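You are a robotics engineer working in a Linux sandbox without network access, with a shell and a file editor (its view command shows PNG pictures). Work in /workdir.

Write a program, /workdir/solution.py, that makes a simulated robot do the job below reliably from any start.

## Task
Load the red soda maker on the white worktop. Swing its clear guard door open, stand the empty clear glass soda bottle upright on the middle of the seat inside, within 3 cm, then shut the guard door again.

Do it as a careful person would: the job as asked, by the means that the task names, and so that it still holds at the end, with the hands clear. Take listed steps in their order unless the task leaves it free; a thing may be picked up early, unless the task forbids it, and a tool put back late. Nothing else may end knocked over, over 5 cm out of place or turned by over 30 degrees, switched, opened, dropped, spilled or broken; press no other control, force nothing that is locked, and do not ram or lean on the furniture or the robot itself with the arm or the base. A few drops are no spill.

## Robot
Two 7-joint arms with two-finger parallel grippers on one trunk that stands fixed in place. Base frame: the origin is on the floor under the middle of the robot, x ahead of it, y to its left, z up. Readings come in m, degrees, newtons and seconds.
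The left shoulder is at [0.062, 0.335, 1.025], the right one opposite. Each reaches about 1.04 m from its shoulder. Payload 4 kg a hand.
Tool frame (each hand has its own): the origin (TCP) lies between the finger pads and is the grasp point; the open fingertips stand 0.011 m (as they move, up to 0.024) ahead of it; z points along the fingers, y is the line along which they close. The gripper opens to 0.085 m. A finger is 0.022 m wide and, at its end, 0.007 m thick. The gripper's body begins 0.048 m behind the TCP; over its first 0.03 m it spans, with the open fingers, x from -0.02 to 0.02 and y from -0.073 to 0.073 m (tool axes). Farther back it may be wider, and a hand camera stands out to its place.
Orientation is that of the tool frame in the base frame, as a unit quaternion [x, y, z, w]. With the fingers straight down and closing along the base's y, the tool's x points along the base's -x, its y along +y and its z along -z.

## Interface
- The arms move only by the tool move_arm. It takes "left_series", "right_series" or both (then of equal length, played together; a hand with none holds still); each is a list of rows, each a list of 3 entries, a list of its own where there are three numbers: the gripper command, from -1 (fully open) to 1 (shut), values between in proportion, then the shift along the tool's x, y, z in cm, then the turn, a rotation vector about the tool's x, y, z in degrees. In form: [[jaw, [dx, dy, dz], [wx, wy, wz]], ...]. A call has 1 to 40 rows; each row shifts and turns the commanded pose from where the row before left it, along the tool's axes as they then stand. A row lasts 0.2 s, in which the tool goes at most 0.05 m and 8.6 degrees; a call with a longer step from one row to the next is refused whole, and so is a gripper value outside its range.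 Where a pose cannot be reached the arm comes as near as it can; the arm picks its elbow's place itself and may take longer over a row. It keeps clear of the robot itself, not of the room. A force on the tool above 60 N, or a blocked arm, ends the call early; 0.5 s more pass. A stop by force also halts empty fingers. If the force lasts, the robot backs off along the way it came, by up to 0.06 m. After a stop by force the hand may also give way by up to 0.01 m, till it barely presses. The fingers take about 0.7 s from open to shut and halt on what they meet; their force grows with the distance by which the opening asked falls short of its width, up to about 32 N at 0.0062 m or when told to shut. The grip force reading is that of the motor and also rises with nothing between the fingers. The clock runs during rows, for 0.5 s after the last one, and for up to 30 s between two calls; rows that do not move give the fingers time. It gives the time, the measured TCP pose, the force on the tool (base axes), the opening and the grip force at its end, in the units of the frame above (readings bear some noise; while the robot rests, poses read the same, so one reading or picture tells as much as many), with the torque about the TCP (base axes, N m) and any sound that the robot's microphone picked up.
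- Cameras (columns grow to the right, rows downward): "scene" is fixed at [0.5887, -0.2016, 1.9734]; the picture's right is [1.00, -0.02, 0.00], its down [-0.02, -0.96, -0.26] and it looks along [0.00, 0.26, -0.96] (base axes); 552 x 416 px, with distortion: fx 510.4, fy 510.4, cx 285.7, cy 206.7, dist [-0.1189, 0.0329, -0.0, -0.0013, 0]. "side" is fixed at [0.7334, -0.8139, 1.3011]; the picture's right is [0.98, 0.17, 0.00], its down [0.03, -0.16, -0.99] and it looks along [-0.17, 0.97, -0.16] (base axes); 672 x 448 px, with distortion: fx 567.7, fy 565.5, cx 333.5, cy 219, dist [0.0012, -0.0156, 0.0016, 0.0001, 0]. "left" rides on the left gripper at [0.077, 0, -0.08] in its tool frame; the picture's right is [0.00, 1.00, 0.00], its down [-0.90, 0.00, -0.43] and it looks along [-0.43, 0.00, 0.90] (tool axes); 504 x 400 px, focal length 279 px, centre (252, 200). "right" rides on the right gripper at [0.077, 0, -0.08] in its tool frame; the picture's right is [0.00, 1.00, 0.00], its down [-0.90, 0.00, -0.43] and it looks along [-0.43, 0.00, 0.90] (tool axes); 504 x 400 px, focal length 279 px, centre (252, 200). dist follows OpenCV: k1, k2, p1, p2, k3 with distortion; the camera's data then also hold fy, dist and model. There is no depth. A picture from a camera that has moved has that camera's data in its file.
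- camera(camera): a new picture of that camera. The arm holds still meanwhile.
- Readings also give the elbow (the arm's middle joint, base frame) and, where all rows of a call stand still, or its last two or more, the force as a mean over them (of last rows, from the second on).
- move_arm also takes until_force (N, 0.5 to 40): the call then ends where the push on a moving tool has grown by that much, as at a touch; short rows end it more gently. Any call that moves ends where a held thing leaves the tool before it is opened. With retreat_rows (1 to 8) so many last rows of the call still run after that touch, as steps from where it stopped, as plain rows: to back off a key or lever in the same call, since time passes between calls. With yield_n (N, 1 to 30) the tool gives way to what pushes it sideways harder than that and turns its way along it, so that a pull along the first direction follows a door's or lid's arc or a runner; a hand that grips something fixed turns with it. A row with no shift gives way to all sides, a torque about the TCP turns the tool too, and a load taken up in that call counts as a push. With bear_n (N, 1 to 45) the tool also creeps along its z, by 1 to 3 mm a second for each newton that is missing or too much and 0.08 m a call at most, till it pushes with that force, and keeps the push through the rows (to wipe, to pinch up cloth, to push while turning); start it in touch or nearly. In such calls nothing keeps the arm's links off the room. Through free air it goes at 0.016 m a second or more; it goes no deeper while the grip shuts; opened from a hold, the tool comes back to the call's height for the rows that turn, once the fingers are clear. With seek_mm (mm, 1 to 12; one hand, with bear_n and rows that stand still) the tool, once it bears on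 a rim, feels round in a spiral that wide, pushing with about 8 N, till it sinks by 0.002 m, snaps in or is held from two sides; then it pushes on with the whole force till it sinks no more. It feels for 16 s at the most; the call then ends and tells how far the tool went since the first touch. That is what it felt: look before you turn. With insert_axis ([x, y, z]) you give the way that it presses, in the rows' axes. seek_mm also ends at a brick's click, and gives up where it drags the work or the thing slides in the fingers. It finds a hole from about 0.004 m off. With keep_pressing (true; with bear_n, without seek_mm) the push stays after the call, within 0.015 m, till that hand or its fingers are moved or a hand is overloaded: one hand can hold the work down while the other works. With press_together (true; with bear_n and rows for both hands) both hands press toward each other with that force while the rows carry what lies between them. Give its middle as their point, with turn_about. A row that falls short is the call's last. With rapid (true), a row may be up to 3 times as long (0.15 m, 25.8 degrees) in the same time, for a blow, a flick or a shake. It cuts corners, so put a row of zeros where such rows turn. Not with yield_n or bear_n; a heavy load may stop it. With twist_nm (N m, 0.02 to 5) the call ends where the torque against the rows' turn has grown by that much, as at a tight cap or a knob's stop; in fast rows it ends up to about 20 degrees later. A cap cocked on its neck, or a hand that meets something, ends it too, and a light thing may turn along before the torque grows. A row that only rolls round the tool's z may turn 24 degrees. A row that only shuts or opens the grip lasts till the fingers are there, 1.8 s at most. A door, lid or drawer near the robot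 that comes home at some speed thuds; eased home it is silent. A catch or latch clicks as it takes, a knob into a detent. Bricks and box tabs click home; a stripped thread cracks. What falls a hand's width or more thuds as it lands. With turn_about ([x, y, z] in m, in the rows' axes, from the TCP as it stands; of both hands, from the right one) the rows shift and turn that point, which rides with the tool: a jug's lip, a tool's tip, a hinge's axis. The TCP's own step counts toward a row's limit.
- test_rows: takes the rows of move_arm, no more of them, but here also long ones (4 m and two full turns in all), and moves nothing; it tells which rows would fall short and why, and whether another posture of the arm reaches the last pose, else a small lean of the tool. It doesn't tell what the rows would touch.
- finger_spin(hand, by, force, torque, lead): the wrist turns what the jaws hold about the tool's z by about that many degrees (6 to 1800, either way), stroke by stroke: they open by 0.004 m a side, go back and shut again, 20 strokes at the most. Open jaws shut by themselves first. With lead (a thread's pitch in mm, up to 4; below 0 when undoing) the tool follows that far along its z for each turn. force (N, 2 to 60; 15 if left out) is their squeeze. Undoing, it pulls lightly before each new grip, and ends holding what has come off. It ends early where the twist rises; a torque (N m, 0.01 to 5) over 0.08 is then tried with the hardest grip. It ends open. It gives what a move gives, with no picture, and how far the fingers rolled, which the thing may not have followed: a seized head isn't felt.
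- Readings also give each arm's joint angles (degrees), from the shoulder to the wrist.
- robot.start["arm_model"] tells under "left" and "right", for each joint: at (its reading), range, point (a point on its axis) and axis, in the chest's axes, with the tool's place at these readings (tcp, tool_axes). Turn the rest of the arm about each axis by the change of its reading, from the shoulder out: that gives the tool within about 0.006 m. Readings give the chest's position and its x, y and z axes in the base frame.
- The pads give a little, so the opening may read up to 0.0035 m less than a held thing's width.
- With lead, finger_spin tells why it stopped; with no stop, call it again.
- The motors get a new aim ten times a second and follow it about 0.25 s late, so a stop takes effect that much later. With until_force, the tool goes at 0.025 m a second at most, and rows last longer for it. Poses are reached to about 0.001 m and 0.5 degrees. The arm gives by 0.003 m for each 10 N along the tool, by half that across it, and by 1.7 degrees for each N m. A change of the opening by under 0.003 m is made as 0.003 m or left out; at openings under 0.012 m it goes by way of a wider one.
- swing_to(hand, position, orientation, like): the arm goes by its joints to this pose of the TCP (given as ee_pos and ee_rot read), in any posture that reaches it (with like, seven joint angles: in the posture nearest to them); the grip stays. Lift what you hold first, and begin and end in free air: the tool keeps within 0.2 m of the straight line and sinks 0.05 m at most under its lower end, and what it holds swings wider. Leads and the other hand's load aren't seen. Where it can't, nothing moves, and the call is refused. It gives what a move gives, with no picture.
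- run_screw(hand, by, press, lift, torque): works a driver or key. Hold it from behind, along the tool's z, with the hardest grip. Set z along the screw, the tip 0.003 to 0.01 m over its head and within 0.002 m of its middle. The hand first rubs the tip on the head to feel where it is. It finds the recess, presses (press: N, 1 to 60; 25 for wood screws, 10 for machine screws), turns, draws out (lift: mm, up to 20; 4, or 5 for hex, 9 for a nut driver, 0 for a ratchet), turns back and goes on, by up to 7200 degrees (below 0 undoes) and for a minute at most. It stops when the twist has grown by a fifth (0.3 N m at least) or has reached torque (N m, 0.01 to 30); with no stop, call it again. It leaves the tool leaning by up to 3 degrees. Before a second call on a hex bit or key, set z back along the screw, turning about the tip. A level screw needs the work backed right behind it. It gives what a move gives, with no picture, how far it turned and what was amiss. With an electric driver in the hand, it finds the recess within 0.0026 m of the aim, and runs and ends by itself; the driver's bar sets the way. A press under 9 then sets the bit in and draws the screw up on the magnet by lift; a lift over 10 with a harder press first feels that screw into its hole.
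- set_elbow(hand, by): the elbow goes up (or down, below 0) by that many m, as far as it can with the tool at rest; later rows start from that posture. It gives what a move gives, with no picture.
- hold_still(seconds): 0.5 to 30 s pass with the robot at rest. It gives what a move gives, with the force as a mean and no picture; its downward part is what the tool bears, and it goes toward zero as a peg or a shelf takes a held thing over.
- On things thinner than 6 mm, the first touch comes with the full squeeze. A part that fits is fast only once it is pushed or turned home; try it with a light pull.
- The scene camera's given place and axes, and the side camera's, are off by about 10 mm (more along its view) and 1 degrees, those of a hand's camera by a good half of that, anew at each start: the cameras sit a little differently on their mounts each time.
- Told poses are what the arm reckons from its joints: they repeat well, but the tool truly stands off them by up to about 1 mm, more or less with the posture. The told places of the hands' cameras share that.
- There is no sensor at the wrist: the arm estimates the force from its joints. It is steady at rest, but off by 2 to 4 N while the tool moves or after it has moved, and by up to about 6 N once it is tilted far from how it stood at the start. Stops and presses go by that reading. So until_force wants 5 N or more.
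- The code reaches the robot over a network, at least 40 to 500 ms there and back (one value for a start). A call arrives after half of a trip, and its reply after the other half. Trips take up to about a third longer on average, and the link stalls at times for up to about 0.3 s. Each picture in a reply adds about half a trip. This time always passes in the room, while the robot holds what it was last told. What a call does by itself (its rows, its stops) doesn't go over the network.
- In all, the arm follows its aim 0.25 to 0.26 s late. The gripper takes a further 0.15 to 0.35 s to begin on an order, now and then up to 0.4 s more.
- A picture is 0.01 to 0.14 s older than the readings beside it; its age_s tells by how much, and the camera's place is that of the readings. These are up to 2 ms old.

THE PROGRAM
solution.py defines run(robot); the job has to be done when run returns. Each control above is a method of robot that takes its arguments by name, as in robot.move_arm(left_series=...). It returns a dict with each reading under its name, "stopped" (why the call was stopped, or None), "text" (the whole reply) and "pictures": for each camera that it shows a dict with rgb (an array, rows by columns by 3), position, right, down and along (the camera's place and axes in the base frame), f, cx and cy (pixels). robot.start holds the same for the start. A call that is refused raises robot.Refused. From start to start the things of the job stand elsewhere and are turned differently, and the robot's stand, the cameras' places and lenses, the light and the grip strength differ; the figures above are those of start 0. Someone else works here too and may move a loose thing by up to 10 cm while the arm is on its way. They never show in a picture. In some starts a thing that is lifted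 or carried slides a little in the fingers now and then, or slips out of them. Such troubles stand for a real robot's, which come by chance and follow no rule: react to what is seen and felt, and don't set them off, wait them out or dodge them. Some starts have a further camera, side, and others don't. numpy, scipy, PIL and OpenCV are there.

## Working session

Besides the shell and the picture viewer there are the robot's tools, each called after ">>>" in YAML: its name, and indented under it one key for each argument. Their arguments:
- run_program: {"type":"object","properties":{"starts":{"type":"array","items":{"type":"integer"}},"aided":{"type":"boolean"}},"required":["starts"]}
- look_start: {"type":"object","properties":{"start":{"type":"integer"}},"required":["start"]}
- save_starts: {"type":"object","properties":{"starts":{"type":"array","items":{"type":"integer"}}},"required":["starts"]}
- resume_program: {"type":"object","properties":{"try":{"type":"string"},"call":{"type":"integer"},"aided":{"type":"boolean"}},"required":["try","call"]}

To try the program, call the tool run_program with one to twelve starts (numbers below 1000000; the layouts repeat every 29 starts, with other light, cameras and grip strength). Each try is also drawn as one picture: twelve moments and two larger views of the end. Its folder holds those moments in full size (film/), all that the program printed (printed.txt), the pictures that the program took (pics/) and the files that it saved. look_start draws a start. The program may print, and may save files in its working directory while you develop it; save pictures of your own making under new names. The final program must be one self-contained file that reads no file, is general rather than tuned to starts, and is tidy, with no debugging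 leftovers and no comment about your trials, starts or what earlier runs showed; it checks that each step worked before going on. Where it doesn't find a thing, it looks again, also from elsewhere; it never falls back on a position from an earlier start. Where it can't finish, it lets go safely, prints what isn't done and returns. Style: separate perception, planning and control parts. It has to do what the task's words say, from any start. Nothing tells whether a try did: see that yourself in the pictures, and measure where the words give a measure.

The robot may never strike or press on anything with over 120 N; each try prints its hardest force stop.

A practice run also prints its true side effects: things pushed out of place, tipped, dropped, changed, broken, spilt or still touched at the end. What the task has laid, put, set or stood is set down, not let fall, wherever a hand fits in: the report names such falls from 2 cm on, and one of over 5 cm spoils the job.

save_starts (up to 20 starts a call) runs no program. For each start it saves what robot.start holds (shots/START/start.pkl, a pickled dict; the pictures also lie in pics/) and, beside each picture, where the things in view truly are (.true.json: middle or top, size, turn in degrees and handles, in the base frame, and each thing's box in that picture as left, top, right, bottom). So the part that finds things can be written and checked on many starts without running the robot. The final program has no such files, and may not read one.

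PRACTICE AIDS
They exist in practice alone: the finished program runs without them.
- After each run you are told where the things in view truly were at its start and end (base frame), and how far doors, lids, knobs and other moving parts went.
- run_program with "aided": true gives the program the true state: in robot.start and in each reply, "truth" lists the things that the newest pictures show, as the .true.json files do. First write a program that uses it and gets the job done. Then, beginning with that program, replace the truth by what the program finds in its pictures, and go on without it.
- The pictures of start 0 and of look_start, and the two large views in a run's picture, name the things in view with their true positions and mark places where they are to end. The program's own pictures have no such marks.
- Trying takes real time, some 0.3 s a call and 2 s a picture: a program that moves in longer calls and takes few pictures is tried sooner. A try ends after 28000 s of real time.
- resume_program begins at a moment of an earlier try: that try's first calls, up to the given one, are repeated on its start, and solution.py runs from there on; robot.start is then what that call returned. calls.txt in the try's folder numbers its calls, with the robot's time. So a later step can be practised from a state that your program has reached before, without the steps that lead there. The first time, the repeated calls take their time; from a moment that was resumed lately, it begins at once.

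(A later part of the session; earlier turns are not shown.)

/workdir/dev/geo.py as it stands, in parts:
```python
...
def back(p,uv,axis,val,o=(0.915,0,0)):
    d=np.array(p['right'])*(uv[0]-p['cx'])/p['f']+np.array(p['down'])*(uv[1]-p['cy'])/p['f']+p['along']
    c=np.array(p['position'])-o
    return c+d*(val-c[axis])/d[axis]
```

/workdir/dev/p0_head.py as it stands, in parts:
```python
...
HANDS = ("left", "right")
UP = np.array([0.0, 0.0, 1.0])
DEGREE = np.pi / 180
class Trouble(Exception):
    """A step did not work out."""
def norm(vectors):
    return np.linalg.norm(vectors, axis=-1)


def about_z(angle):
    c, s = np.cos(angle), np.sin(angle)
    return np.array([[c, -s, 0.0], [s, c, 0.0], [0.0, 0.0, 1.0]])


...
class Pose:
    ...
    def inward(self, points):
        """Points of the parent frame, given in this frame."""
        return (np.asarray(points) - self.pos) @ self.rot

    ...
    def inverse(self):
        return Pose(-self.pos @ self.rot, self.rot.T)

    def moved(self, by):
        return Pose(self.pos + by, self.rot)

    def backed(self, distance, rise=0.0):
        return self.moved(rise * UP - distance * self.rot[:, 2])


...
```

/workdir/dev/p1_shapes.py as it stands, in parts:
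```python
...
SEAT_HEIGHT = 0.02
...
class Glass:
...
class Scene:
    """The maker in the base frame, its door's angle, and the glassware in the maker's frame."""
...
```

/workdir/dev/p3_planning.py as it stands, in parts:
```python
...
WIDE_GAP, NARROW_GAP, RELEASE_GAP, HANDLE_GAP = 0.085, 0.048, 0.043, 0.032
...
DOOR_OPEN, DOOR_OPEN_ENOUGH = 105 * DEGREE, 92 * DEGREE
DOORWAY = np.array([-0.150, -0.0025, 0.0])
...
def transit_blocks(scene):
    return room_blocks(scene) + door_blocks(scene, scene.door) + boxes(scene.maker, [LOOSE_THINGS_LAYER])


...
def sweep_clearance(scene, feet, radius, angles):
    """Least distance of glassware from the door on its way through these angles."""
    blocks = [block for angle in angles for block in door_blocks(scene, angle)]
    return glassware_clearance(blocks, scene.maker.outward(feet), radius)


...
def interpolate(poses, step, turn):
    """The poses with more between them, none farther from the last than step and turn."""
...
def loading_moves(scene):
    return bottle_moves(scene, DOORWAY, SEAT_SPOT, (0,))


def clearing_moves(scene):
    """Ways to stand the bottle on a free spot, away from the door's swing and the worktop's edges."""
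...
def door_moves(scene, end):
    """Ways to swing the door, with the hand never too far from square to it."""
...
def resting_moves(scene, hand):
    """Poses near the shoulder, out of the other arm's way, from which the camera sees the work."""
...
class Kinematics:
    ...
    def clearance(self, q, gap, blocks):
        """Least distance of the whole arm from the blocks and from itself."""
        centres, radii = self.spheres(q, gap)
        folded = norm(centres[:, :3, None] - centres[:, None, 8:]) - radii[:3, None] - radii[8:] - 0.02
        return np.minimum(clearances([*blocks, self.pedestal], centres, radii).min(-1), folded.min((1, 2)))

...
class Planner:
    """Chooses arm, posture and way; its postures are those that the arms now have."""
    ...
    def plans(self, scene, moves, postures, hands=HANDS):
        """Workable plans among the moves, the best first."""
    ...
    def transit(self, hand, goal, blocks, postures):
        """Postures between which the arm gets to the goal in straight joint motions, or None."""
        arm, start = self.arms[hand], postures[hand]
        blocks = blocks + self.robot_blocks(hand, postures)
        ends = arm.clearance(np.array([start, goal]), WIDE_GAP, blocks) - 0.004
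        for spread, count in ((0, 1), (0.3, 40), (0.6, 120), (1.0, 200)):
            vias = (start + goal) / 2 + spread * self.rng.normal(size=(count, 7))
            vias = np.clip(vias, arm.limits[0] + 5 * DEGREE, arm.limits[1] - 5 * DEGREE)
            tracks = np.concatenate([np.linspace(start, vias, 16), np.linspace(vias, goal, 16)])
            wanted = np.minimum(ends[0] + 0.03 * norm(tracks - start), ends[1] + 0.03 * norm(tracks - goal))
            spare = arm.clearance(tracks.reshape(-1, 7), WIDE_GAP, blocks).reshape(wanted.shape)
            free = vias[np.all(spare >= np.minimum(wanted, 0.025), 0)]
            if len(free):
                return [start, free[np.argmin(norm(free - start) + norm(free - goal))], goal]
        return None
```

```bash
cd /workdir/dev; cat > p4_control.py <<'E'


# ------------------------------------------------------------------ control

class Body:
    """The robot's controls, with the latest readings."""
    MAX_ROWS = 40
    STILL = [0.0, 0.0, 0.0]

    def __init__(self, robot):
        self.robot, self.reading = robot, robot.start
        self.jaws = {hand: self.jaw_for(self.gap(hand)) for hand in HANDS}
        self.clicked = False

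    @staticmethod
    def jaw_for(gap):
        return float(np.clip(1 - 2 * gap / WIDE_GAP, -1, 1))

    def gap(self, hand):
        return self.reading[f"{hand}_finger_gap"]

    def pose(self, hand):
        turn = Rotation.from_quat(self.reading[f"{hand}_ee_rot"])
        return Pose(np.array(self.reading[f"{hand}_ee_pos"]), turn.as_matrix())

    def postures(self):
        return {hand: np.radians(self.reading[f"{hand}_joint angles"]) for hand in HANDS}

    def grips(self, hand, width):
        return self.jaws[hand] == 1 and abs(self.gap(hand) - width) < 0.004

    def view(self, camera, picture=None):
        picture = picture or self.robot.camera(camera=camera)["pictures"][camera]
        return View(camera, picture, self.gap(camera) if camera in HANDS else None)

    def start_views(self):
        return [self.view(camera, picture) for camera, picture in self.robot.start["pictures"].items()]

    def views(self):
        return [self.view(camera) for camera in self.robot.start["pictures"]]

    def command(self, control, **arguments):
        try:
            self.reading = getattr(self.robot, control)(**arguments)
        except self.robot.Refused as refusal:
            raise Trouble(f"the robot refused a move ({refusal})") from None
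        self.clicked |= "click" in str(self.reading.get("heard"))

    def rows(self, hand, poses):
        return [[self.jaws[hand], (100 * step.pos).tolist(), Rotation.from_matrix(step.rot).as_rotvec(True).tolist()]
                for a, b in zip(poses, poses[1:]) for step in [a.inverse() @ b]]

    def can_follow(self, hand, poses):
        reply = self.robot.test_rows(**{f"{hand}_series": self.rows(hand, [self.pose(hand), *poses])})
        return f"{hand} hand would fall short" not in reply

    def feel_along(self, hand, poses, speed, force=None):
        """Move through the poses; tells whether the hand got to the last without being stopped."""
        rows = self.rows(hand, interpolate([self.pose(hand), *poses], 0.2 * speed, 6 * DEGREE))
        guard = {"until_force": force} if force else {}
        for first in range(0, len(rows), self.MAX_ROWS):
            self.command("move_arm", **{f"{hand}_series": rows[first:first + self.MAX_ROWS]}, **guard)
            if self.reading["stopped"]:
                return False
            if any(key.startswith(f"{hand} hand out of reach") for key in self.reading):
                raise Trouble(f"the {hand} arm fell short")
        return True

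    def follow(self, hand, poses, speed=0.08, force=None):
        if not self.feel_along(hand, poses, speed, force):
            raise Trouble(f"the {hand} arm was stopped ({self.reading['stopped']})")

    def set_gap(self, hand, gap):
        self.jaws[hand] = self.jaw_for(gap)
        self.command("move_arm", **{f"{hand}_series": [[self.jaws[hand], self.STILL, self.STILL]] * 3})

    def swing(self, hand, arm, route):
        """Go through the postures in pieces so short that the robot's own way cannot stray from them."""
        for a, b in zip(route, route[1:]):
            for q in np.linspace(a, b, 1 + int(np.ceil(np.abs(b - a).max() / (45 * DEGREE))))[1:]:
                pose = arm.pose(q)
                self.command("swing_to", hand=hand, position=pose.pos.tolist(),
                             orientation=Rotation.from_matrix(pose.rot).as_quat().tolist(), like=np.degrees(q).tolist())
                if self.reading["stopped"]:
                    raise Trouble(f"the {hand} arm was stopped ({self.reading['stopped']})")
E
cat > p5_job.py <<'E'


# ------------------------------------------------------------------ the job

class Job:
    """Looks, does the next step that is still to be done, and looks again."""
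    ROUNDS = 14
    HANDLE_WIDTH, NECK_WIDTH = 0.010, 2 * NECK_RADIUS
    DOOR_SHUT = 2 * DEGREE
    SEATED_WITHIN = 0.025

    def __init__(self, robot):
        self.body, self.sight, self.planner = Body(robot), Sight(), Planner(robot.start)
        self.rests = {}
        self.busy = None

    @property
    def scene(self):
        return self.sight.scene

    def run(self):
        self.find_maker()
        for _ in range(self.ROUNDS):
            try:
                self.park()
                self.survey()
                step = self.next_step()
                if step is None:
                    return
                step()
            except Trouble as trouble:
                print(f"Trying again: {trouble}.")
                self.withdraw()
        raise Trouble("too many tries")

    def next_step(self):
        if self.bottle_seated():
            return self.shut_door if self.scene.door > self.DOOR_SHUT else None
        if self.scene.door > DOOR_OPEN_ENOUGH:
            return self.load_bottle
        return self.clear_bottle if self.bottle_in_swing(DOOR_OPEN, 0.02) else self.open_door

    def bottle_seated(self):
        return self.scene.bottle is not None and norm(self.scene.bottle - SEAT_HEIGHT * UP) < self.SEATED_WITHIN

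    def bottle_in_swing(self, end, margin):
        angles = np.linspace(self.scene.door, end, 22)
        return sweep_clearance(self.scene, self.scene.bottle, BOTTLE_RADIUS, angles) < margin

    # Looking

    def find_maker(self):
        self.sight.find_maker(self.body.start_views())

    def survey(self):
        self.sight.survey(self.body.views())

    def look_closely(self, hand):
        self.sight.track([self.body.view(hand)])

    # Getting about

    def travel(self, hand, posture):
        route = self.planner.transit(hand, posture, transit_blocks(self.scene), self.body.postures())
        if route is None:
            raise Trouble(f"the {hand} arm has no free way")
        self.body.swing(hand, self.planner.arms[hand], route)

    def begin(self, moves, hands=HANDS):
        """Bring an arm to the start of the best move that it can follow to the end."""
        for plan in self.planner.plans(self.scene, moves, self.body.postures(), hands)[:8]:
            legs = plan.move.legs(self.scene)
            print("DEV plan", plan.hand, np.round(np.degrees(plan.posture)), round(plan.cost, 2), {k: np.round(v, 3).tolist() for k, v in plan.move.__dict__.items() if k != "pose"})
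            try:
                self.travel(plan.hand, plan.posture)
            except Trouble as trouble:
                print("DEV", trouble)
                continue
            self.busy = plan.hand
            if self.body.can_follow(plan.hand, [pose for leg in legs for pose in leg.poses]):
                return plan.hand, plan.move
            print("DEV cannot follow")
            self.park()
        raise Trouble("no arm finds a way")

    def park(self):
        """Have both arms wait out of the way, with their cameras on the work."""
        if self.busy in self.rests:
            self.body.set_gap(self.busy, WIDE_GAP)
            self.travel(self.busy, self.rests[self.busy])
        for hand in HANDS:
            if hand not in self.rests:
                self.rise(hand)
                self.busy = None
                self.begin(resting_moves(self.scene, hand), [hand])
                self.rests[hand] = self.body.postures()[hand]
        self.busy = None

    def rise(self, hand):
        """Lift the hand over the glassware."""
        here = self.body.pose(hand)
        lift = self.scene.maker.pos[2] + BOTTLE_HEIGHT + 0.08 - here.pos[2]
        if lift > 0.01:
            self.body.follow(hand, [here.moved(lift * UP)])

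    def withdraw(self):
        """Set down what the busy hand holds, let go and draw back."""
        hand = self.busy
        if hand is None:
            return
        if self.body.grips(hand, self.NECK_WIDTH):
            self.body.feel_along(hand, [self.body.pose(hand).moved(-0.3 * UP)], 0.015, 10)
        if self.body.jaws[hand] == 1:
            self.body.set_gap(hand, max(self.body.gap(hand) + 0.008, HANDLE_GAP))
        here = self.body.pose(hand)
        depth = self.scene.maker.inward(here.pos)[0] - DOORWAY[0]
        self.body.feel_along(hand, [here.backed(0.04 + max(depth, 0))], 0.05)
        self.rise(hand)

    # The door

    def open_door(self):
        self.swing_door(DOOR_OPEN)

    def shut_door(self):
        self.swing_door(0.0)

    def swing_door(self, end):
        hand, move = self.begin(door_moves(self.scene, end))
        self.look_closely(hand)
        self.body.set_gap(hand, HANDLE_GAP)
        self.body.follow(hand, move.legs(self.scene)[0].poses[1:2])
        self.look_closely(hand)
        self.body.follow(hand, move.legs(self.scene)[0].poses[2:], 0.025, 10)
        self.body.set_gap(hand, 0.0)
        if not self.body.grips(hand, self.HANDLE_WIDTH):
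            raise Trouble("the fingers missed the handle")
        _, swing, leave = move.legs(self.scene)
        self.sight.track(self.body.views())
        if end > 0 and self.bottle_in_swing(end, 0.01):
            raise Trouble("the bottle stands in the door's way")
        self.body.clicked = False
        self.body.follow(hand, swing.poses[:3], 0.03)
        self.body.follow(hand, swing.poses[3:-2], 0.06)
        self.body.follow(hand, swing.poses[-2:], 0.02)
        if not self.body.grips(hand, self.HANDLE_WIDTH):
            raise Trouble("the handle slipped from the fingers")
        if end == 0 and not self.body.clicked:
            self.body.feel_along(hand, [swing.poses[-1].moved(0.015 * self.scene.maker.rot[:, 0])], 0.008, 40)
        self.sight.expect(door=end)
        self.body.set_gap(hand, HANDLE_GAP)
        self.body.follow(hand, leave.poses[1:], 0.06)
        self.look_closely(hand)

    # The bottle

    def clear_bottle(self):
        self.move_bottle(clearing_moves(self.scene))

    def load_bottle(self):
        self.move_bottle(loading_moves(self.scene))

    def move_bottle(self, moves):
        planned = self.scene.bottle
        hand, move = self.begin(moves)
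        self.body.set_gap(hand, move.gap)
        for stop, speed, force in ((1, 0.08, None), (2, 0.025, 10)):
            self.sight.track(self.body.views())
            if norm(self.scene.bottle - planned) > 0.015:
                raise Trouble("the bottle has been moved")
            self.body.follow(hand, [move.legs(self.scene)[0].poses[stop]], speed, force)
        self.sight.mouth_in_hand(self.body.view(hand))
        self.body.set_gap(hand, 0.0)
        if not self.body.grips(hand, self.NECK_WIDTH):
            raise Trouble("the fingers missed the bottle's neck")
        self.sight.mouth_in_hand(self.body.view(hand))
        _, carry, lower, leave = move.legs(self.scene)
        self.body.follow(hand, carry.poses[1:], 0.06)
        self.sight.mouth_in_hand(self.body.view(hand))
        for pose in lower.poses[1:-1]:
            self.body.follow(hand, [pose], 0.025, 10)
            self.sight.mouth_in_hand(self.body.view(hand))
        self.body.feel_along(hand, [lower.poses[-1].moved(-0.001 * UP)], 0.01, 10)
        self.sight.mouth_in_hand(self.body.view(hand))
        self.body.set_gap(hand, RELEASE_GAP)
        self.sight.expect(bottle=move.goal)
        self.body.follow(hand, leave.poses[1:2], 0.04)
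        self.look_closely(hand)
        self.body.follow(hand, leave.poses[2:])
        self.look_closely(hand)


def run(robot):
    job = Job(robot)
    try:
        job.run()
    except Trouble as trouble:
        print(f"Not done: {trouble}.")
E
cat > d_truth.py <<'E'

class View:
    def __init__(self,name,picture,gap): self.name=name
class Sight:
    def __init__(s): s.scene=None
    def read(s):
        t=TRUTH
        if 'soda maker cabin' in t:
            c=t['soda maker cabin']; m=Pose(np.array(c['top'])-[0,0,.02],about_z(np.radians(c['yaw']+90)))
        else: m=Pose(np.array(t['soda maker guard door']['pivot'])+[.087,-.075,-.022],np.eye(3))
        G=tuple(Glass(m.inward(v['centre'])*[1,1,0],v['size'][0]/2,v['size'][2]) for k,v in t.items() if 'wine glass' in k)
        b=m.inward(t['soda bottle']['centre']); b[2]=.02 if b[0]>-.07 and abs(b[1])<.06 else 0
        s.scene=Scene(m,np.radians(t['soda maker guard door']['now']),b,G)
    def find_maker(s,v): s.read()
    def survey(s,v): s.read()
    def track(s,v): s.read()
    def expect(s,**k): s.scene=replace(s.scene,**k)
    def mouth_in_hand(s,v): pass
E
cat > d_log.py <<'E'


import pickle as _pickle, time as _time
TRUTH = {}
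class _Logged:
    def __init__(s, robot):
        s.r = robot; s.start = robot.start; s.Refused = robot.Refused; s.last = robot.start; s.n = 0
        s.f = open('log.pkl', 'wb'); s.note(robot.start)
        for c, p in robot.start.get('pictures', {}).items(): s.keep(c, p)
    def note(s, r):
        if isinstance(r.get('truth'), list):
            for t in r['truth']: TRUTH[t['name']] = t
    def keep(s, c, p):
        _pickle.dump((s.n, c, p, {k: v for k, v in s.last.items() if k not in ('pictures', 'truth', 'text')}, dict(TRUTH)), s.f); s.f.flush()
    def __getattr__(s, name):
        def call(**k):
            s.n += 1
            r = getattr(s.r, name)(**k); s.note(r)
            if name == 'camera': s.keep(k['camera'], r['pictures'][k['camera']])
            elif name != 'test_rows':
                s.last = r; h = k.get('hand') or ('left' if 'left_series' in k else 'right')
                extra = [(a, b) for a, b in r.items() if not a.startswith(('left_', 'right_', 'chest', 'truth', 'text', 'time', 'stopped', 'pictures'))]
                dq = np.round(np.abs(np.subtract(r[h + '_joint angles'], k['like'])).max(), 1) if 'like' in k else ''
                print('#', s.n, name[:5], h[0], 't%.0f' % r['time'], r[h + '_ee_pos'], np.round(r[h + '_joint angles']).astype(int).tolist(), dq, 'F', r[h + '_wrist_force'], 'gap', r[h + '_finger_gap'], r['stopped'] or '', extra or '', file=s.g, flush=True)
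            return r
        return call
    g = open('moves.txt', 'w')
_run = run
def run(robot):
    t = _time.process_time(); _run(_Logged(robot)); print('DEV cpu', round(_time.process_time() - t))
E
cat > build.sh <<'E'
#!/bin/bash
cd /workdir/dev
case $1 in
 truth) cat p0_head.py p1_shapes.py d_truth.py p3_planning.py p4_control.py p5_job.py d_log.py > ../solution.py;;
 log) cat p0_head.py p1_shapes.py p2_vision.py p3_planning.py p4_control.py p5_job.py d_log.py > ../solution.py;;
 final) cat p0_head.py p1_shapes.py p2_vision.py p3_planning.py p4_control.py p5_job.py | grep -v 'print(f\?"DEV' > ../solution.py;;
esac
python -m py_compile ../solution.py && wc -l ../solution.py
E
chmod +x build.sh; ./build.sh truth
```

```text
890 ../solution.py
```

>>> run_program:
  starts: [0,3]
  aided: true

```text
start 0: the program ran to its end; ended at 159 s after 110 calls; force stops 0; side effects: none; picture: runs/008_start0/film.png
truly, at the start (base frame, m): soda maker guard door middle [0.833, -0.007, 1.16], turned to 0.0 degrees (shut 0.0, open 110.0); soda bottle middle [0.63, -0.111, 1.035], turned 89.0 degrees; soda maker cabin top [0.915, 0.0, 0.93], turned -90.0 degrees; spotted white wine glass middle [0.549, 0.22, 1.007], turned 143.0 degrees; spotted red wine glass middle [0.549, 0.35, 1.017], turned 15.0 degrees
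truly, at the end (base frame, m): soda maker guard door middle [0.833, -0.007, 1.16], turned to 0.0 degrees (shut 0.0, open 110.0); soda bottle middle [0.901, -0.001, 1.055], turned 89.0 degrees; spotted red wine glass middle [0.549, 0.35, 1.017], turned 15.0 degrees
truly, parts that move: soda maker guard door turns from 0 (shut) to 110 (open) degrees: 0 at the start, 0 to 106.5 on the way, 0 at the end; soda maker gas key slides from 0 (shut) to 3 (open) mm: -0 at the start, -0 to -0 on the way, -0 at the end; soda maker clamp lever turns from 0 (shut) to 85 (open) degrees: 0 at the start, 0 to 0 on the way, 0 at the end; soda maker head slides from 0 (shut) to 179 (open) mm: 0 at the start, 0 to 0 on the way, 0 at the end; gas cylinder valve turns from 0 (shut) to 90 (open) degrees: 0 at the start, 0 to 0 on the way, 0 at the end; polishing mop turns from 0 (shut) to 360 (open) degrees: 0 at the start, 0 to 0 on the way, 0 at the end; glass polisher power switch turns from 0 (shut) to 70 (open) degrees: 0 at the start, 0 to 0 on the way, 0 at the end
DEV plan left [ -1. -24.  43.  90. -53.  92.  72.] 0.73 {}
DEV plan right [  6. -27.  44.  90. -49.  88.  69.] 0.74 {}
DEV plan left [ 52.  24.  44.  67. -37.  44.  25.] 3.31 {'end': 1.833, 'first_yaw': -0.524, 'last_yaw': -0.611, 'pitch': 0.611}
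DEV plan right [ 33.  -1. -21. 118. -83. -54.  63.] 5.2 {'way': [[-0.218, -0.057, 0.012], [-0.15, -0.002, 0.012]], 'goal': [-0.015, -0.002, 0.02], 'first_yaw': 0.0, 'last_yaw': 0.0, 'pitch': 0.175, 'gap': 0.085}
DEV plan left [ 20.   5.  28.  87. -48.  54.  61.] 3.6 {'end': 0.0, 'first_yaw': -0.628, 'last_yaw': 0.0, 'pitch': 0.611}
DEV cpu 14

start 3: the program ran to its end; ended at 228 s after 143 calls; force stops 0; side effects: none; picture: runs/008_start3/film.png
truly, at the start (base frame, m): soda maker guard door middle [0.833, -0.007, 1.16], turned to 0.0 degrees (shut 0.0, open 110.0); soda bottle middle [0.773, 0.117, 1.035], turned 168.0 degrees; soda maker cabin top [0.915, 0.0, 0.93], turned -90.0 degrees; spotted white wine glass middle [0.625, 0.271, 1.007], turned 143.0 degrees; spotted red wine glass middle [0.625, 0.401, 1.017], turned 15.0 degrees
truly, at the end (base frame, m): soda maker guard door middle [0.833, -0.007, 1.16], turned to 0.0 degrees (shut 0.0, open 110.0); soda bottle middle [0.9, -0.003, 1.055], turned 152.0 degrees
truly, parts that move: soda maker guard door turns from 0 (shut) to 110 (open) degrees: 0 at the start, 0 to 106 on the way, 0 at the end; soda maker gas key slides from 0 (shut) to 3 (open) mm: -0 at the start, -0 to -0 on the way, -0 at the end; soda maker head slides from 0 (shut) to 179 (open) mm: 0 at the start, 0 to 0 on the way, 0 at the end; soda maker clamp lever turns from 0 (shut) to 85 (open) degrees: 0 at the start, 0 to 0 on the way, 0 at the end; polishing mop turns from 0 (shut) to 360 (open) degrees: 0 at the start, 0 to 0 on the way, 0 at the end; gas cylinder valve turns from 0 (shut) to 90 (open) degrees: 0 at the start, 0 to 0 on the way, 0 at the end; glass polisher power switch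 turns from 0 (shut) to 70 (open) degrees: 0 at the start, 0 to 0 on the way, 0 at the end; tap spout turns from 0 (shut) to 60 (open) degrees: 0 at the start, 0 to 0 on the way, 0 at the end
DEV plan left [ -1. -24.  43.  90. -53.  92.  72.] 0.73 {}
DEV plan right [  6. -27.  44.  90. -49.  88.  69.] 0.75 {}
DEV plan right [  49.   24.   42.   91. -114.   41.  108.] 1.02 {'way': [[-0.21, -0.05, 0.012], [-0.15, -0.17, 0.012]], 'goal': [-0.15, -0.17, 0.0], 'first_yaw': 0.785, 'last_yaw': 0.524, 'pitch': 0.175, 'gap': 0.085}
DEV plan left [ 59.  26.  57.  67. -47.  48.  31.] 3.31 {'end': 1.833, 'first_yaw': -0.524, 'last_yaw': -0.611, 'pitch': 0.611}
DEV plan right [ 13.   8. -18. 109. -64. -34.  57.] 5.06 {'way': [[-0.17, -0.09, 0.012], [-0.15, -0.002, 0.012]], 'goal': [-0.015, -0.002, 0.02], 'first_yaw': 0.0, 'last_yaw': 0.0, 'pitch': 0.175, 'gap': 0.085}
DEV plan left [ 12.   5.  19.  86. -46.  52.  59.] 3.47 {'end': 0.0, 'first_yaw': -0.623, 'last_yaw': 0.0, 'pitch': 0.611}
DEV cpu 18
```

```bash
cd /workdir; cut -c1-230 runs/008_start0/moves.txt; ls -la runs/008_start0
```

```text
# 1 swing l t3 [0.3421, 0.2344, 1.2998] [11, -9, 16, 74, -26, 104, 110] 0.7 F [1.5, 1.0, 1.2] gap 0.085  
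# 2 swing l t6 [0.3301, 0.3595, 1.4001] [-2, -24, 42, 90, -54, 92, 73] 1.4 F [4.8, 1.1, -3.7] gap 0.085  
# 4 swing r t8 [0.3574, -0.2208, 1.31] [18, -8, 19, 71, -24, 102, 107] 1.4 F [1.3, 0.8, -1.2] gap 0.085  
# 5 swing r t11 [0.33, -0.3599, 1.4004] [7, -27, 44, 90, -48, 87, 69] 1.0 F [1.2, -1.2, -0.7] gap 0.085  
# 11 swing l t20 [0.4646, 0.0328, 1.4685] [37, -5, 26, 75, -57, 62, 42] 3.3 F [3.4, 3.7, -2.2] gap 0.085  
# 12 swing l t22 [0.6947, -0.0032, 1.2615] [53, 24, 46, 66, -39, 44, 26] 1.9 F [2.5, 3.6, -0.7] gap 0.085  
# 15 move_ l t25 [0.6945, -0.003, 1.2617] [53, 24, 46, 67, -39, 44, 26]  F [2.7, 3.5, -0.8] gap 0.032  [("left joints allow a turn about the tool's z of", [200.0, -210.0])]
# 16 move_ l t27 [0.7485, -0.034, 1.2076] [47, 33, 41, 61, -44, 41, 28]  F [3.1, 1.2, -0.2] gap 0.032  [("left joints allow a turn about the tool's z of", [200.0, -210.0])]
# 18 move_ l t30 [0.7869, -0.0568, 1.1763] [44, 40, 39, 55, -46, 40, 27]  F [2.9, 1.0, -1.0] gap 0.032  [("left joints allow a turn about the tool's z of", [200.0, -210.0])]
# 19 move_ l t32 [0.7869, -0.0568, 1.1763] [44, 40, 39, 55, -46, 40, 27]  F [2.8, 1.2, -1.5] gap 0.0097  [("left joints allow a turn about the tool's z of", [200.0, -210.0])]
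# 24 move_ l t35 [0.765, -0.0492, 1.1765] [45, 36, 38, 61, -45, 38, 30]  F [4.0, 2.8, -4.2] gap 0.0097  [("left joints allow a turn about the tool's z of", [200.0, -210.0])]
# 25 move_ l t39 [0.6899, 0.1271, 1.1768] [30, 17, 31, 88, -58, 39, 65]  F [-0.7, 1.1, -4.0] gap 0.0101  [("left joints allow a turn about the tool's z of", [200.0, -250.0])]
# 26 move_ l t41 [0.7012, 0.1492, 1.1771] [26, 19, 30, 86, -60, 42, 68]  F [-3.2, 2.0, -4.2] gap 0.0101  [("left joints allow a turn about the tool's z of", [110.0, -250.0])]
# 27 move_ l t44 [0.7016, 0.1494, 1.1758] [26, 19, 30, 86, -60, 42, 68]  F [2.5, 2.8, -1.3] gap 0.0324  [("left joints allow a turn about the tool's z of", [110.0, -250.0])]
# 28 move_ l t47 [0.6276, 0.1982, 1.2556] [26, 6, 33, 87, -48, 51, 59]  F [4.2, 3.2, -1.7] gap 0.0324  [("left joints allow a turn about the tool's z of", [120.0, -240.0])]
# 30 move_ l t49 [0.6276, 0.198, 1.2557] [26, 6, 33, 87, -48, 51, 59]  F [4.2, 3.2, -1.9] gap 0.085  [("left joints allow a turn about the tool's z of", [120.0, -240.0])]
# 31 swing l t51 [0.4334, 0.2384, 1.276] [8, -12, 17, 90, -33, 76, 65] 0.4 F [3.6, 2.2, -3.1] gap 0.085  
# 32 swing l t53 [0.3293, 0.3599, 1.4006] [0, -24, 43, 90, -53, 92, 73] 1.7 F [3.3, 1.9, -2.0] gap 0.085  
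# 37 swing r t60 [0.4752, -0.2736, 1.4214] [13, -21, 27, 98, -57, 52, 67] 0.4 F [0.7, -2.4, 0.1] gap 0.085  
# 38 swing r t63 [0.5547, -0.1846, 1.3953] [20, -14, 11, 104, -65, 17, 65] 0.7 F [1.5, -2.7, -0.3] gap 0.085  
# 39 swing r t66 [0.5678, -0.1242, 1.3243] [24, -8, -7, 111, -73, -18, 63] 2.6 F [2.6, -2.8, 0.4] gap 0.085  
# 40 swing r t68 [0.5176, -0.1112, 1.248] [32, -1, -22, 119, -82, -53, 63] 0.9 F [3.5, -4.3, 0.2] gap 0.085  
# 42 move_ r t69 [0.5179, -0.1114, 1.248] [32, -1, -22, 118, -82, -53, 63]  F [3.5, -4.3, 0.3] gap 0.085  [("right joints allow a turn about the tool's z of", [230.0, -110.0])]
# 47 move_ r t72 [0.5916, -0.1107, 1.199] [28, 10, -18, 118, -67, -51, 50]  F [1.5, -4.8, -1.0] gap 0.085  [("right joints allow a turn about the tool's z of", [230.0, -120.0])]
# 52 move_ r t75 [0.6165, -0.1113, 1.1505] [27, 17, -17, 120, -58, -54, 40]  F [-0.2, -4.5, -0.3] gap 0.085  [("right joints allow a turn about the tool's z of", [260.0, -140.0])]
# 54 move_ r t78 [0.6164, -0.1109, 1.1506] [27, 17, -17, 120, -58, -54, 40]  F [-0.6, -4.5, -0.2] gap 0.0355  [("right joints allow a turn about the tool's z of", [260.0, -140.0])]
# 56 move_ r t82 [0.7505, -0.0023, 1.1615] [32, 35, -14, 86, -67, -48, 59]  F [2.4, -4.9, -4.5] gap 0.0355  [("right joints allow a turn about the tool's z of", [340.0, -120.0])]
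# 58 move_ r t84 [0.7517, -0.0025, 1.1831] [32, 34, -14, 84, -70, -47, 63]  F [1.7, -5.0, -5.3] gap 0.0355  [("right joints allow a turn about the tool's z of", [340.0, -110.0])]
# 60 move_ r t90 [0.8605, -0.0022, 1.1826] [28, 45, -12, 62, -76, -39, 76]  F [2.4, -4.4, -5.5] gap 0.0355  [("right joints allow a turn about the tool's z of", [260.0, -100.0])]
# 62 move_ r t91 [0.8711, -0.0022, 1.1749] [27, 47, -12, 60, -76, -38, 76]  F [1.0, -4.6, -5.5] gap 0.0355  [("right joints allow a turn about the tool's z of", [330.0, -100.0])]
# 64 move_ r t93 [0.8863, -0.0025, 1.1752] [27, 49, -12, 56, -78, -37, 80]  F [1.2, -5.9, -5.5] gap 0.0355  [("right joints allow a turn about the tool's z of", [330.0, -90.0])]
# 66 move_ r t94 [0.8864, -0.0024, 1.1709] [27, 49, -12, 57, -78, -37, 79]  F [2.0, -4.9, -4.0] gap 0.0355  [("right joints allow a turn about the tool's z of", [330.0, -90.0])]
# 68 move_ r t97 [0.8862, -0.0028, 1.1699] [27, 49, -12, 57, -78, -37, 79]  F [1.1, -3.9, -0.7] gap 0.0433  [("right joints allow a turn about the tool's z of", [330.0, -90.0])]
# 69 move_ r t99 [0.8365, -0.0025, 1.179] [28, 42, -13, 68, -73, -41, 72]  F [2.6, -3.6, -0.6] gap 0.0433  [("right joints allow a turn about the tool's z of", [330.0, -100.0])]
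# 71 move_ r t102 [0.6995, -0.0032, 1.253] [34, 25, -16, 85, -80, -49, 74]  F [1.7, -3.3, 0.1] gap 0.0433  [("right joints allow a turn about the tool's z of", [250.0, -100.0])]
# 73 move_ r t104 [0.6998, -0.0032, 1.2533] [34, 25, -16, 85, -80, -50, 74]  F [1.9, -4.0, 0.5] gap 0.085  [("right joints allow a turn about the tool's z of", [250.0, -100.0])]
# 74 swing r t106 [0.713, -0.0262, 1.3177] [38, 17, 4, 88, -71, -26, 73] 0.3 F [2.2, -3.6, -0.6] gap 0.085  
# 75 swing r t108 [0.7025, -0.0886, 1.3419] [43, 10, 23, 91, -61, -3, 70] 1.2 F [1.4, -3.6, -0.3] gap 0.085  
# 76 swing r t111 [0.5825, -0.2632, 1.402] [26, -9, 34, 91, -55, 42, 70] 0.7 F [2.4, -1.1, 0.4] gap 0.085  
# 77 swing r t114 [0.3288, -0.3598, 1.4005] [8, -28, 44, 90, -48, 87, 69] 0.4 F [3.3, -0.7, -0.7] gap 0.085  
# 82 swing l t121 [0.1734, 0.0907, 1.2546] [20, -15, 13, 105, -51, 102, 68] 1.6 F [2.1, -0.1, -0.1] gap 0.085  
# 83 swing l t123 [0.4086, 0.109, 1.2483] [16, -4, 18, 96, -50, 79, 65] 4.1 F [2.3, 1.5, 0.1] gap 0.085  
# 84 swing l t125 [0.6177, 0.2139, 1.2604] [20, 5, 29, 86, -48, 54, 61] 0.5 F [2.9, 1.8, -0.8] gap 0.085  
# 87 move_ l t127 [0.6165, 0.2132, 1.2612] [20, 5, 29, 86, -48, 54, 60]  F [2.8, 1.3, -0.4] gap 0.0324  [("left joints allow a turn about the tool's z of", [110.0, -240.0])]
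# 88 move_ l t129 [0.6658, 0.176, 1.208] [21, 13, 26, 87, -54, 46, 65]  F [2.4, 0.8, -2.2] gap 0.0324  [("left joints allow a turn about the tool's z of", [110.0, -250.0])]
# 90 move_ l t132 [0.7029, 0.1504, 1.1764] [20, 19, 24, 85, -58, 42, 67]  F [1.9, 2.0, -1.1] gap 0.0324  [("left joints allow a turn about the tool's z of", [110.0, -250.0])]
# 91 move_ l t133 [0.7027, 0.1505, 1.1763] [20, 18, 23, 86, -59, 41, 69]  F [1.2, 2.1, -1.4] gap 0.0097  [("left joints allow a turn about the tool's z of", [110.0, -250.0])]
# 96 move_ l t136 [0.693, 0.1304, 1.1765] [29, 17, 27, 88, -54, 37, 60]  F [2.9, 5.9, -1.6] gap 0.0097  [("left joints allow a turn about the tool's z of", [200.0, -240.0])]
# 97 move_ l t140 [0.7628, -0.052, 1.177] [61, 47, 62, 50, -25, 47, -19]  F [2.3, 7.7, -0.9] gap 0.0101  [("left joints allow a turn about the tool's z of", [220.0, -170.0])]
# 98 move_ l t142 [0.785, -0.0603, 1.1769] [57, 52, 63, 40, -25, 54, -26]  F [-0.5, 6.1, -3.2] gap 0.0101  [("left joints allow a turn about the tool's z of", [220.0, -160.0]), ('heard', 'click')]
# 99 move_ l t144 [0.785, -0.0602, 1.1769] [57, 52, 63, 40, -25, 54, -26]  F [3.1, 1.6, -1.6] gap 0.0324  [("left joints allow a turn about the tool's z of", [220.0, -160.0])]
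# 100 move_ l t147 [0.6957, -0.0606, 1.2561] [70, 42, 68, 48, -18, 57, -27]  F [3.1, 3.2, -0.1] gap 0.0324  [("left joints allow a turn about the tool's z of", [220.0, -160.0])]
# 102 move_ l t150 [0.6957, -0.0608, 1.2561] [70, 42, 68, 47, -18, 57, -27]  F [2.9, 3.2, 0.3] gap 0.085  [("left joints allow a turn about the tool's z of", [220.0, -160.0])]
# 103 swing l t152 [0.6122, 0.0022, 1.3678] [57, 22, 52, 44, -30, 74, -4] 1.2 F [2.1, 3.3, -3.2] gap 0.085  
# 104 swing l t154 [0.4307, 0.0685, 1.5249] [47, 2, 42, 41, -44, 90, 21] 2.8 F [1.8, 3.2, 0.7] gap 0.085  
# 105 swing l t156 [0.4189, 0.2597, 1.4631] [21, -11, 41, 65, -49, 92, 47] 0.5 F [4.7, 1.4, -2.1] gap 0.085  
# 106 swing l t158 [0.3295, 0.3601, 1.401] [0, -24, 43, 90, -53, 92, 72] 1.6 F [5.9, 2.7, -0.8] gap 0.085  
total 35780
drwxr-xr-x 4 agent agent     4096 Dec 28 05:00 .
drwxr-xr-x 9 agent agent     4096 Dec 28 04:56 ..
-rw-r--r-- 1 agent agent     2037 Jan  1  1970 calls.txt
drwxr-xr-x 2 agent agent     4096 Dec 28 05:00 film
-rw-r--r-- 1 agent agent  1470363 Jan  1  1970 film.png
-rw-r--r-- 1 agent agent 35086862 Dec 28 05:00 log.pkl
-rw-r--r-- 1 agent agent     8498 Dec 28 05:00 moves.txt
drwxr-xr-x 2 agent agent     4096 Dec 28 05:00 pics
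-rw-r--r-- 1 agent agent      592 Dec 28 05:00 printed.txt
-rw-r--r-- 1 agent agent    39429 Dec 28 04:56 solution.py
```

View /workdir/runs/008_start0/film.png

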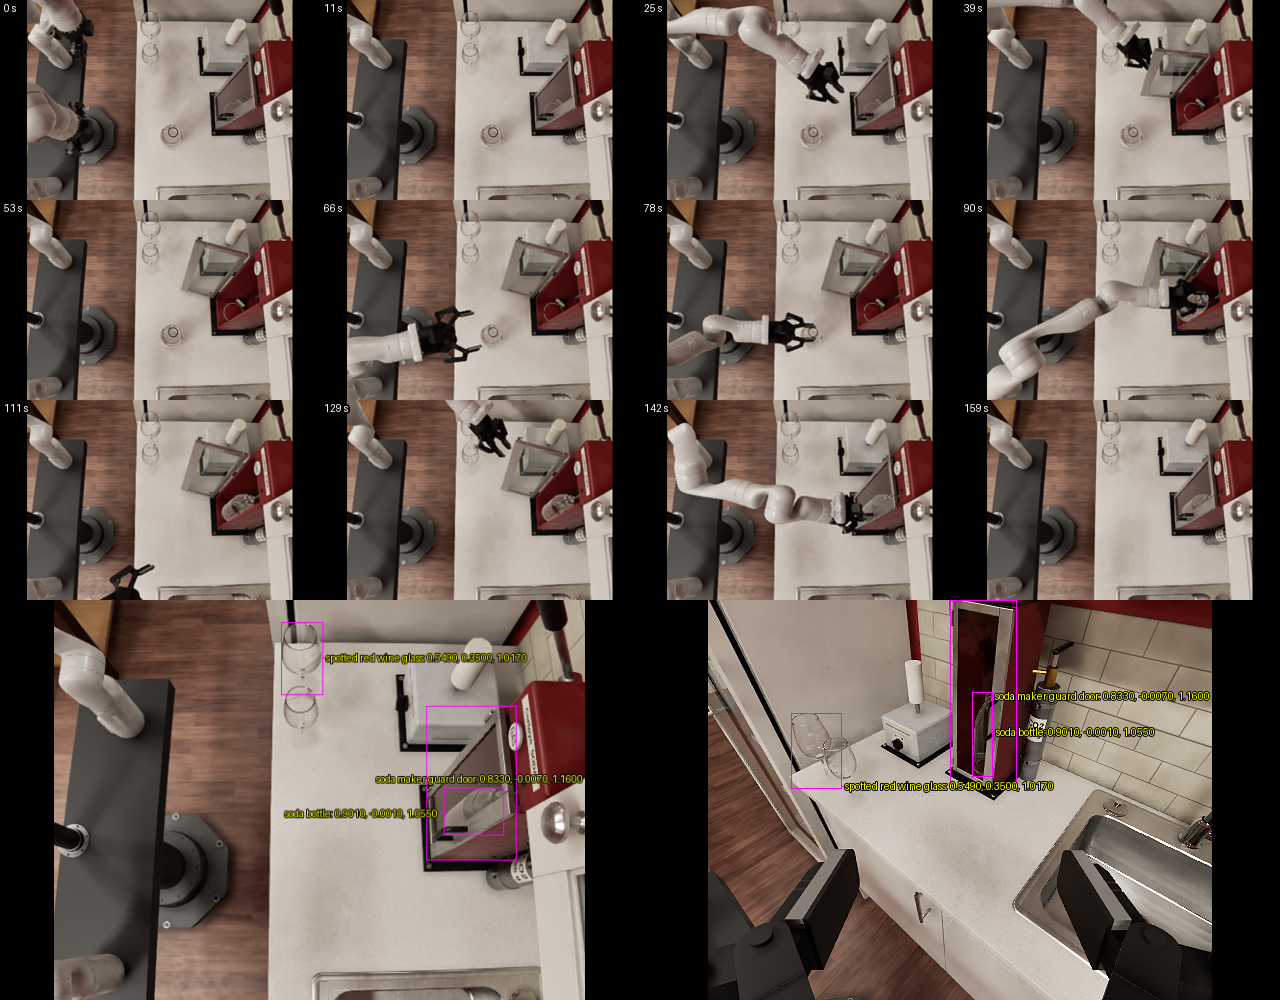

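```bash
cd /workdir/dev; df -h /workdir | tail -1; python - <<'E'
s=open('p3_planning.py').read()
a=s.index("        for spread, count in ((0, 1)")
s=s[:a]+'''        best, best_length = None, np.inf
        for spread, count in ((0, 1), (0.15, 40), (0.3, 40), (0.6, 120), (1.0, 200), (0.2, 40), (0.1, 40)):
            if best is not None and (best_length < 1.05 * norm(goal - start)):
                break
            middle = (start + goal) / 2 if best is None else 0.7 * best + 0.15 * (start + goal)
            vias = middle + spread * self.rng.normal(size=(count, 7))
            vias = np.clip(vias, arm.limits[0] + 5 * DEGREE, arm.limits[1] - 5 * DEGREE)
            tracks = np.concatenate([np.linspace(start, vias, 16), np.linspace(vias, goal, 16)])
            wanted = np.minimum(ends[0] + 0.03 * norm(tracks - start), ends[1] + 0.03 * norm(tracks - goal))
            spare = arm.clearance(tracks.reshape(-1, 7), WIDE_GAP, blocks).reshape(wanted.shape)
            lengths = norm(vias - start) + norm(vias - goal)
            lengths[np.any(spare < np.minimum(wanted, 0.025), 0)] = np.inf
            if lengths.min() < best_length:
                best, best_length = vias[np.argmin(lengths)], lengths.min()
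        return None if best is None else [start, best, goal]
'''
open('p3_planning.py','w').write(s)
s=open('d_log.py').read()
s=s.replace("'time', 'stopped', 'pictures'))]","'time', 'stopped', 'pictures')) and 'joints allow' not in a]\n                b = [t for t in (r.get('truth') or []) if isinstance(t, dict) and t['name'] == 'soda bottle']; extra += [(t['centre'], t['tilt']) for t in b]")
open('d_log.py','w').write(s)
E
./build.sh truth
```

```text
/dev/vda        252G  1.8G   80G   3% /
896 ../solution.py
```

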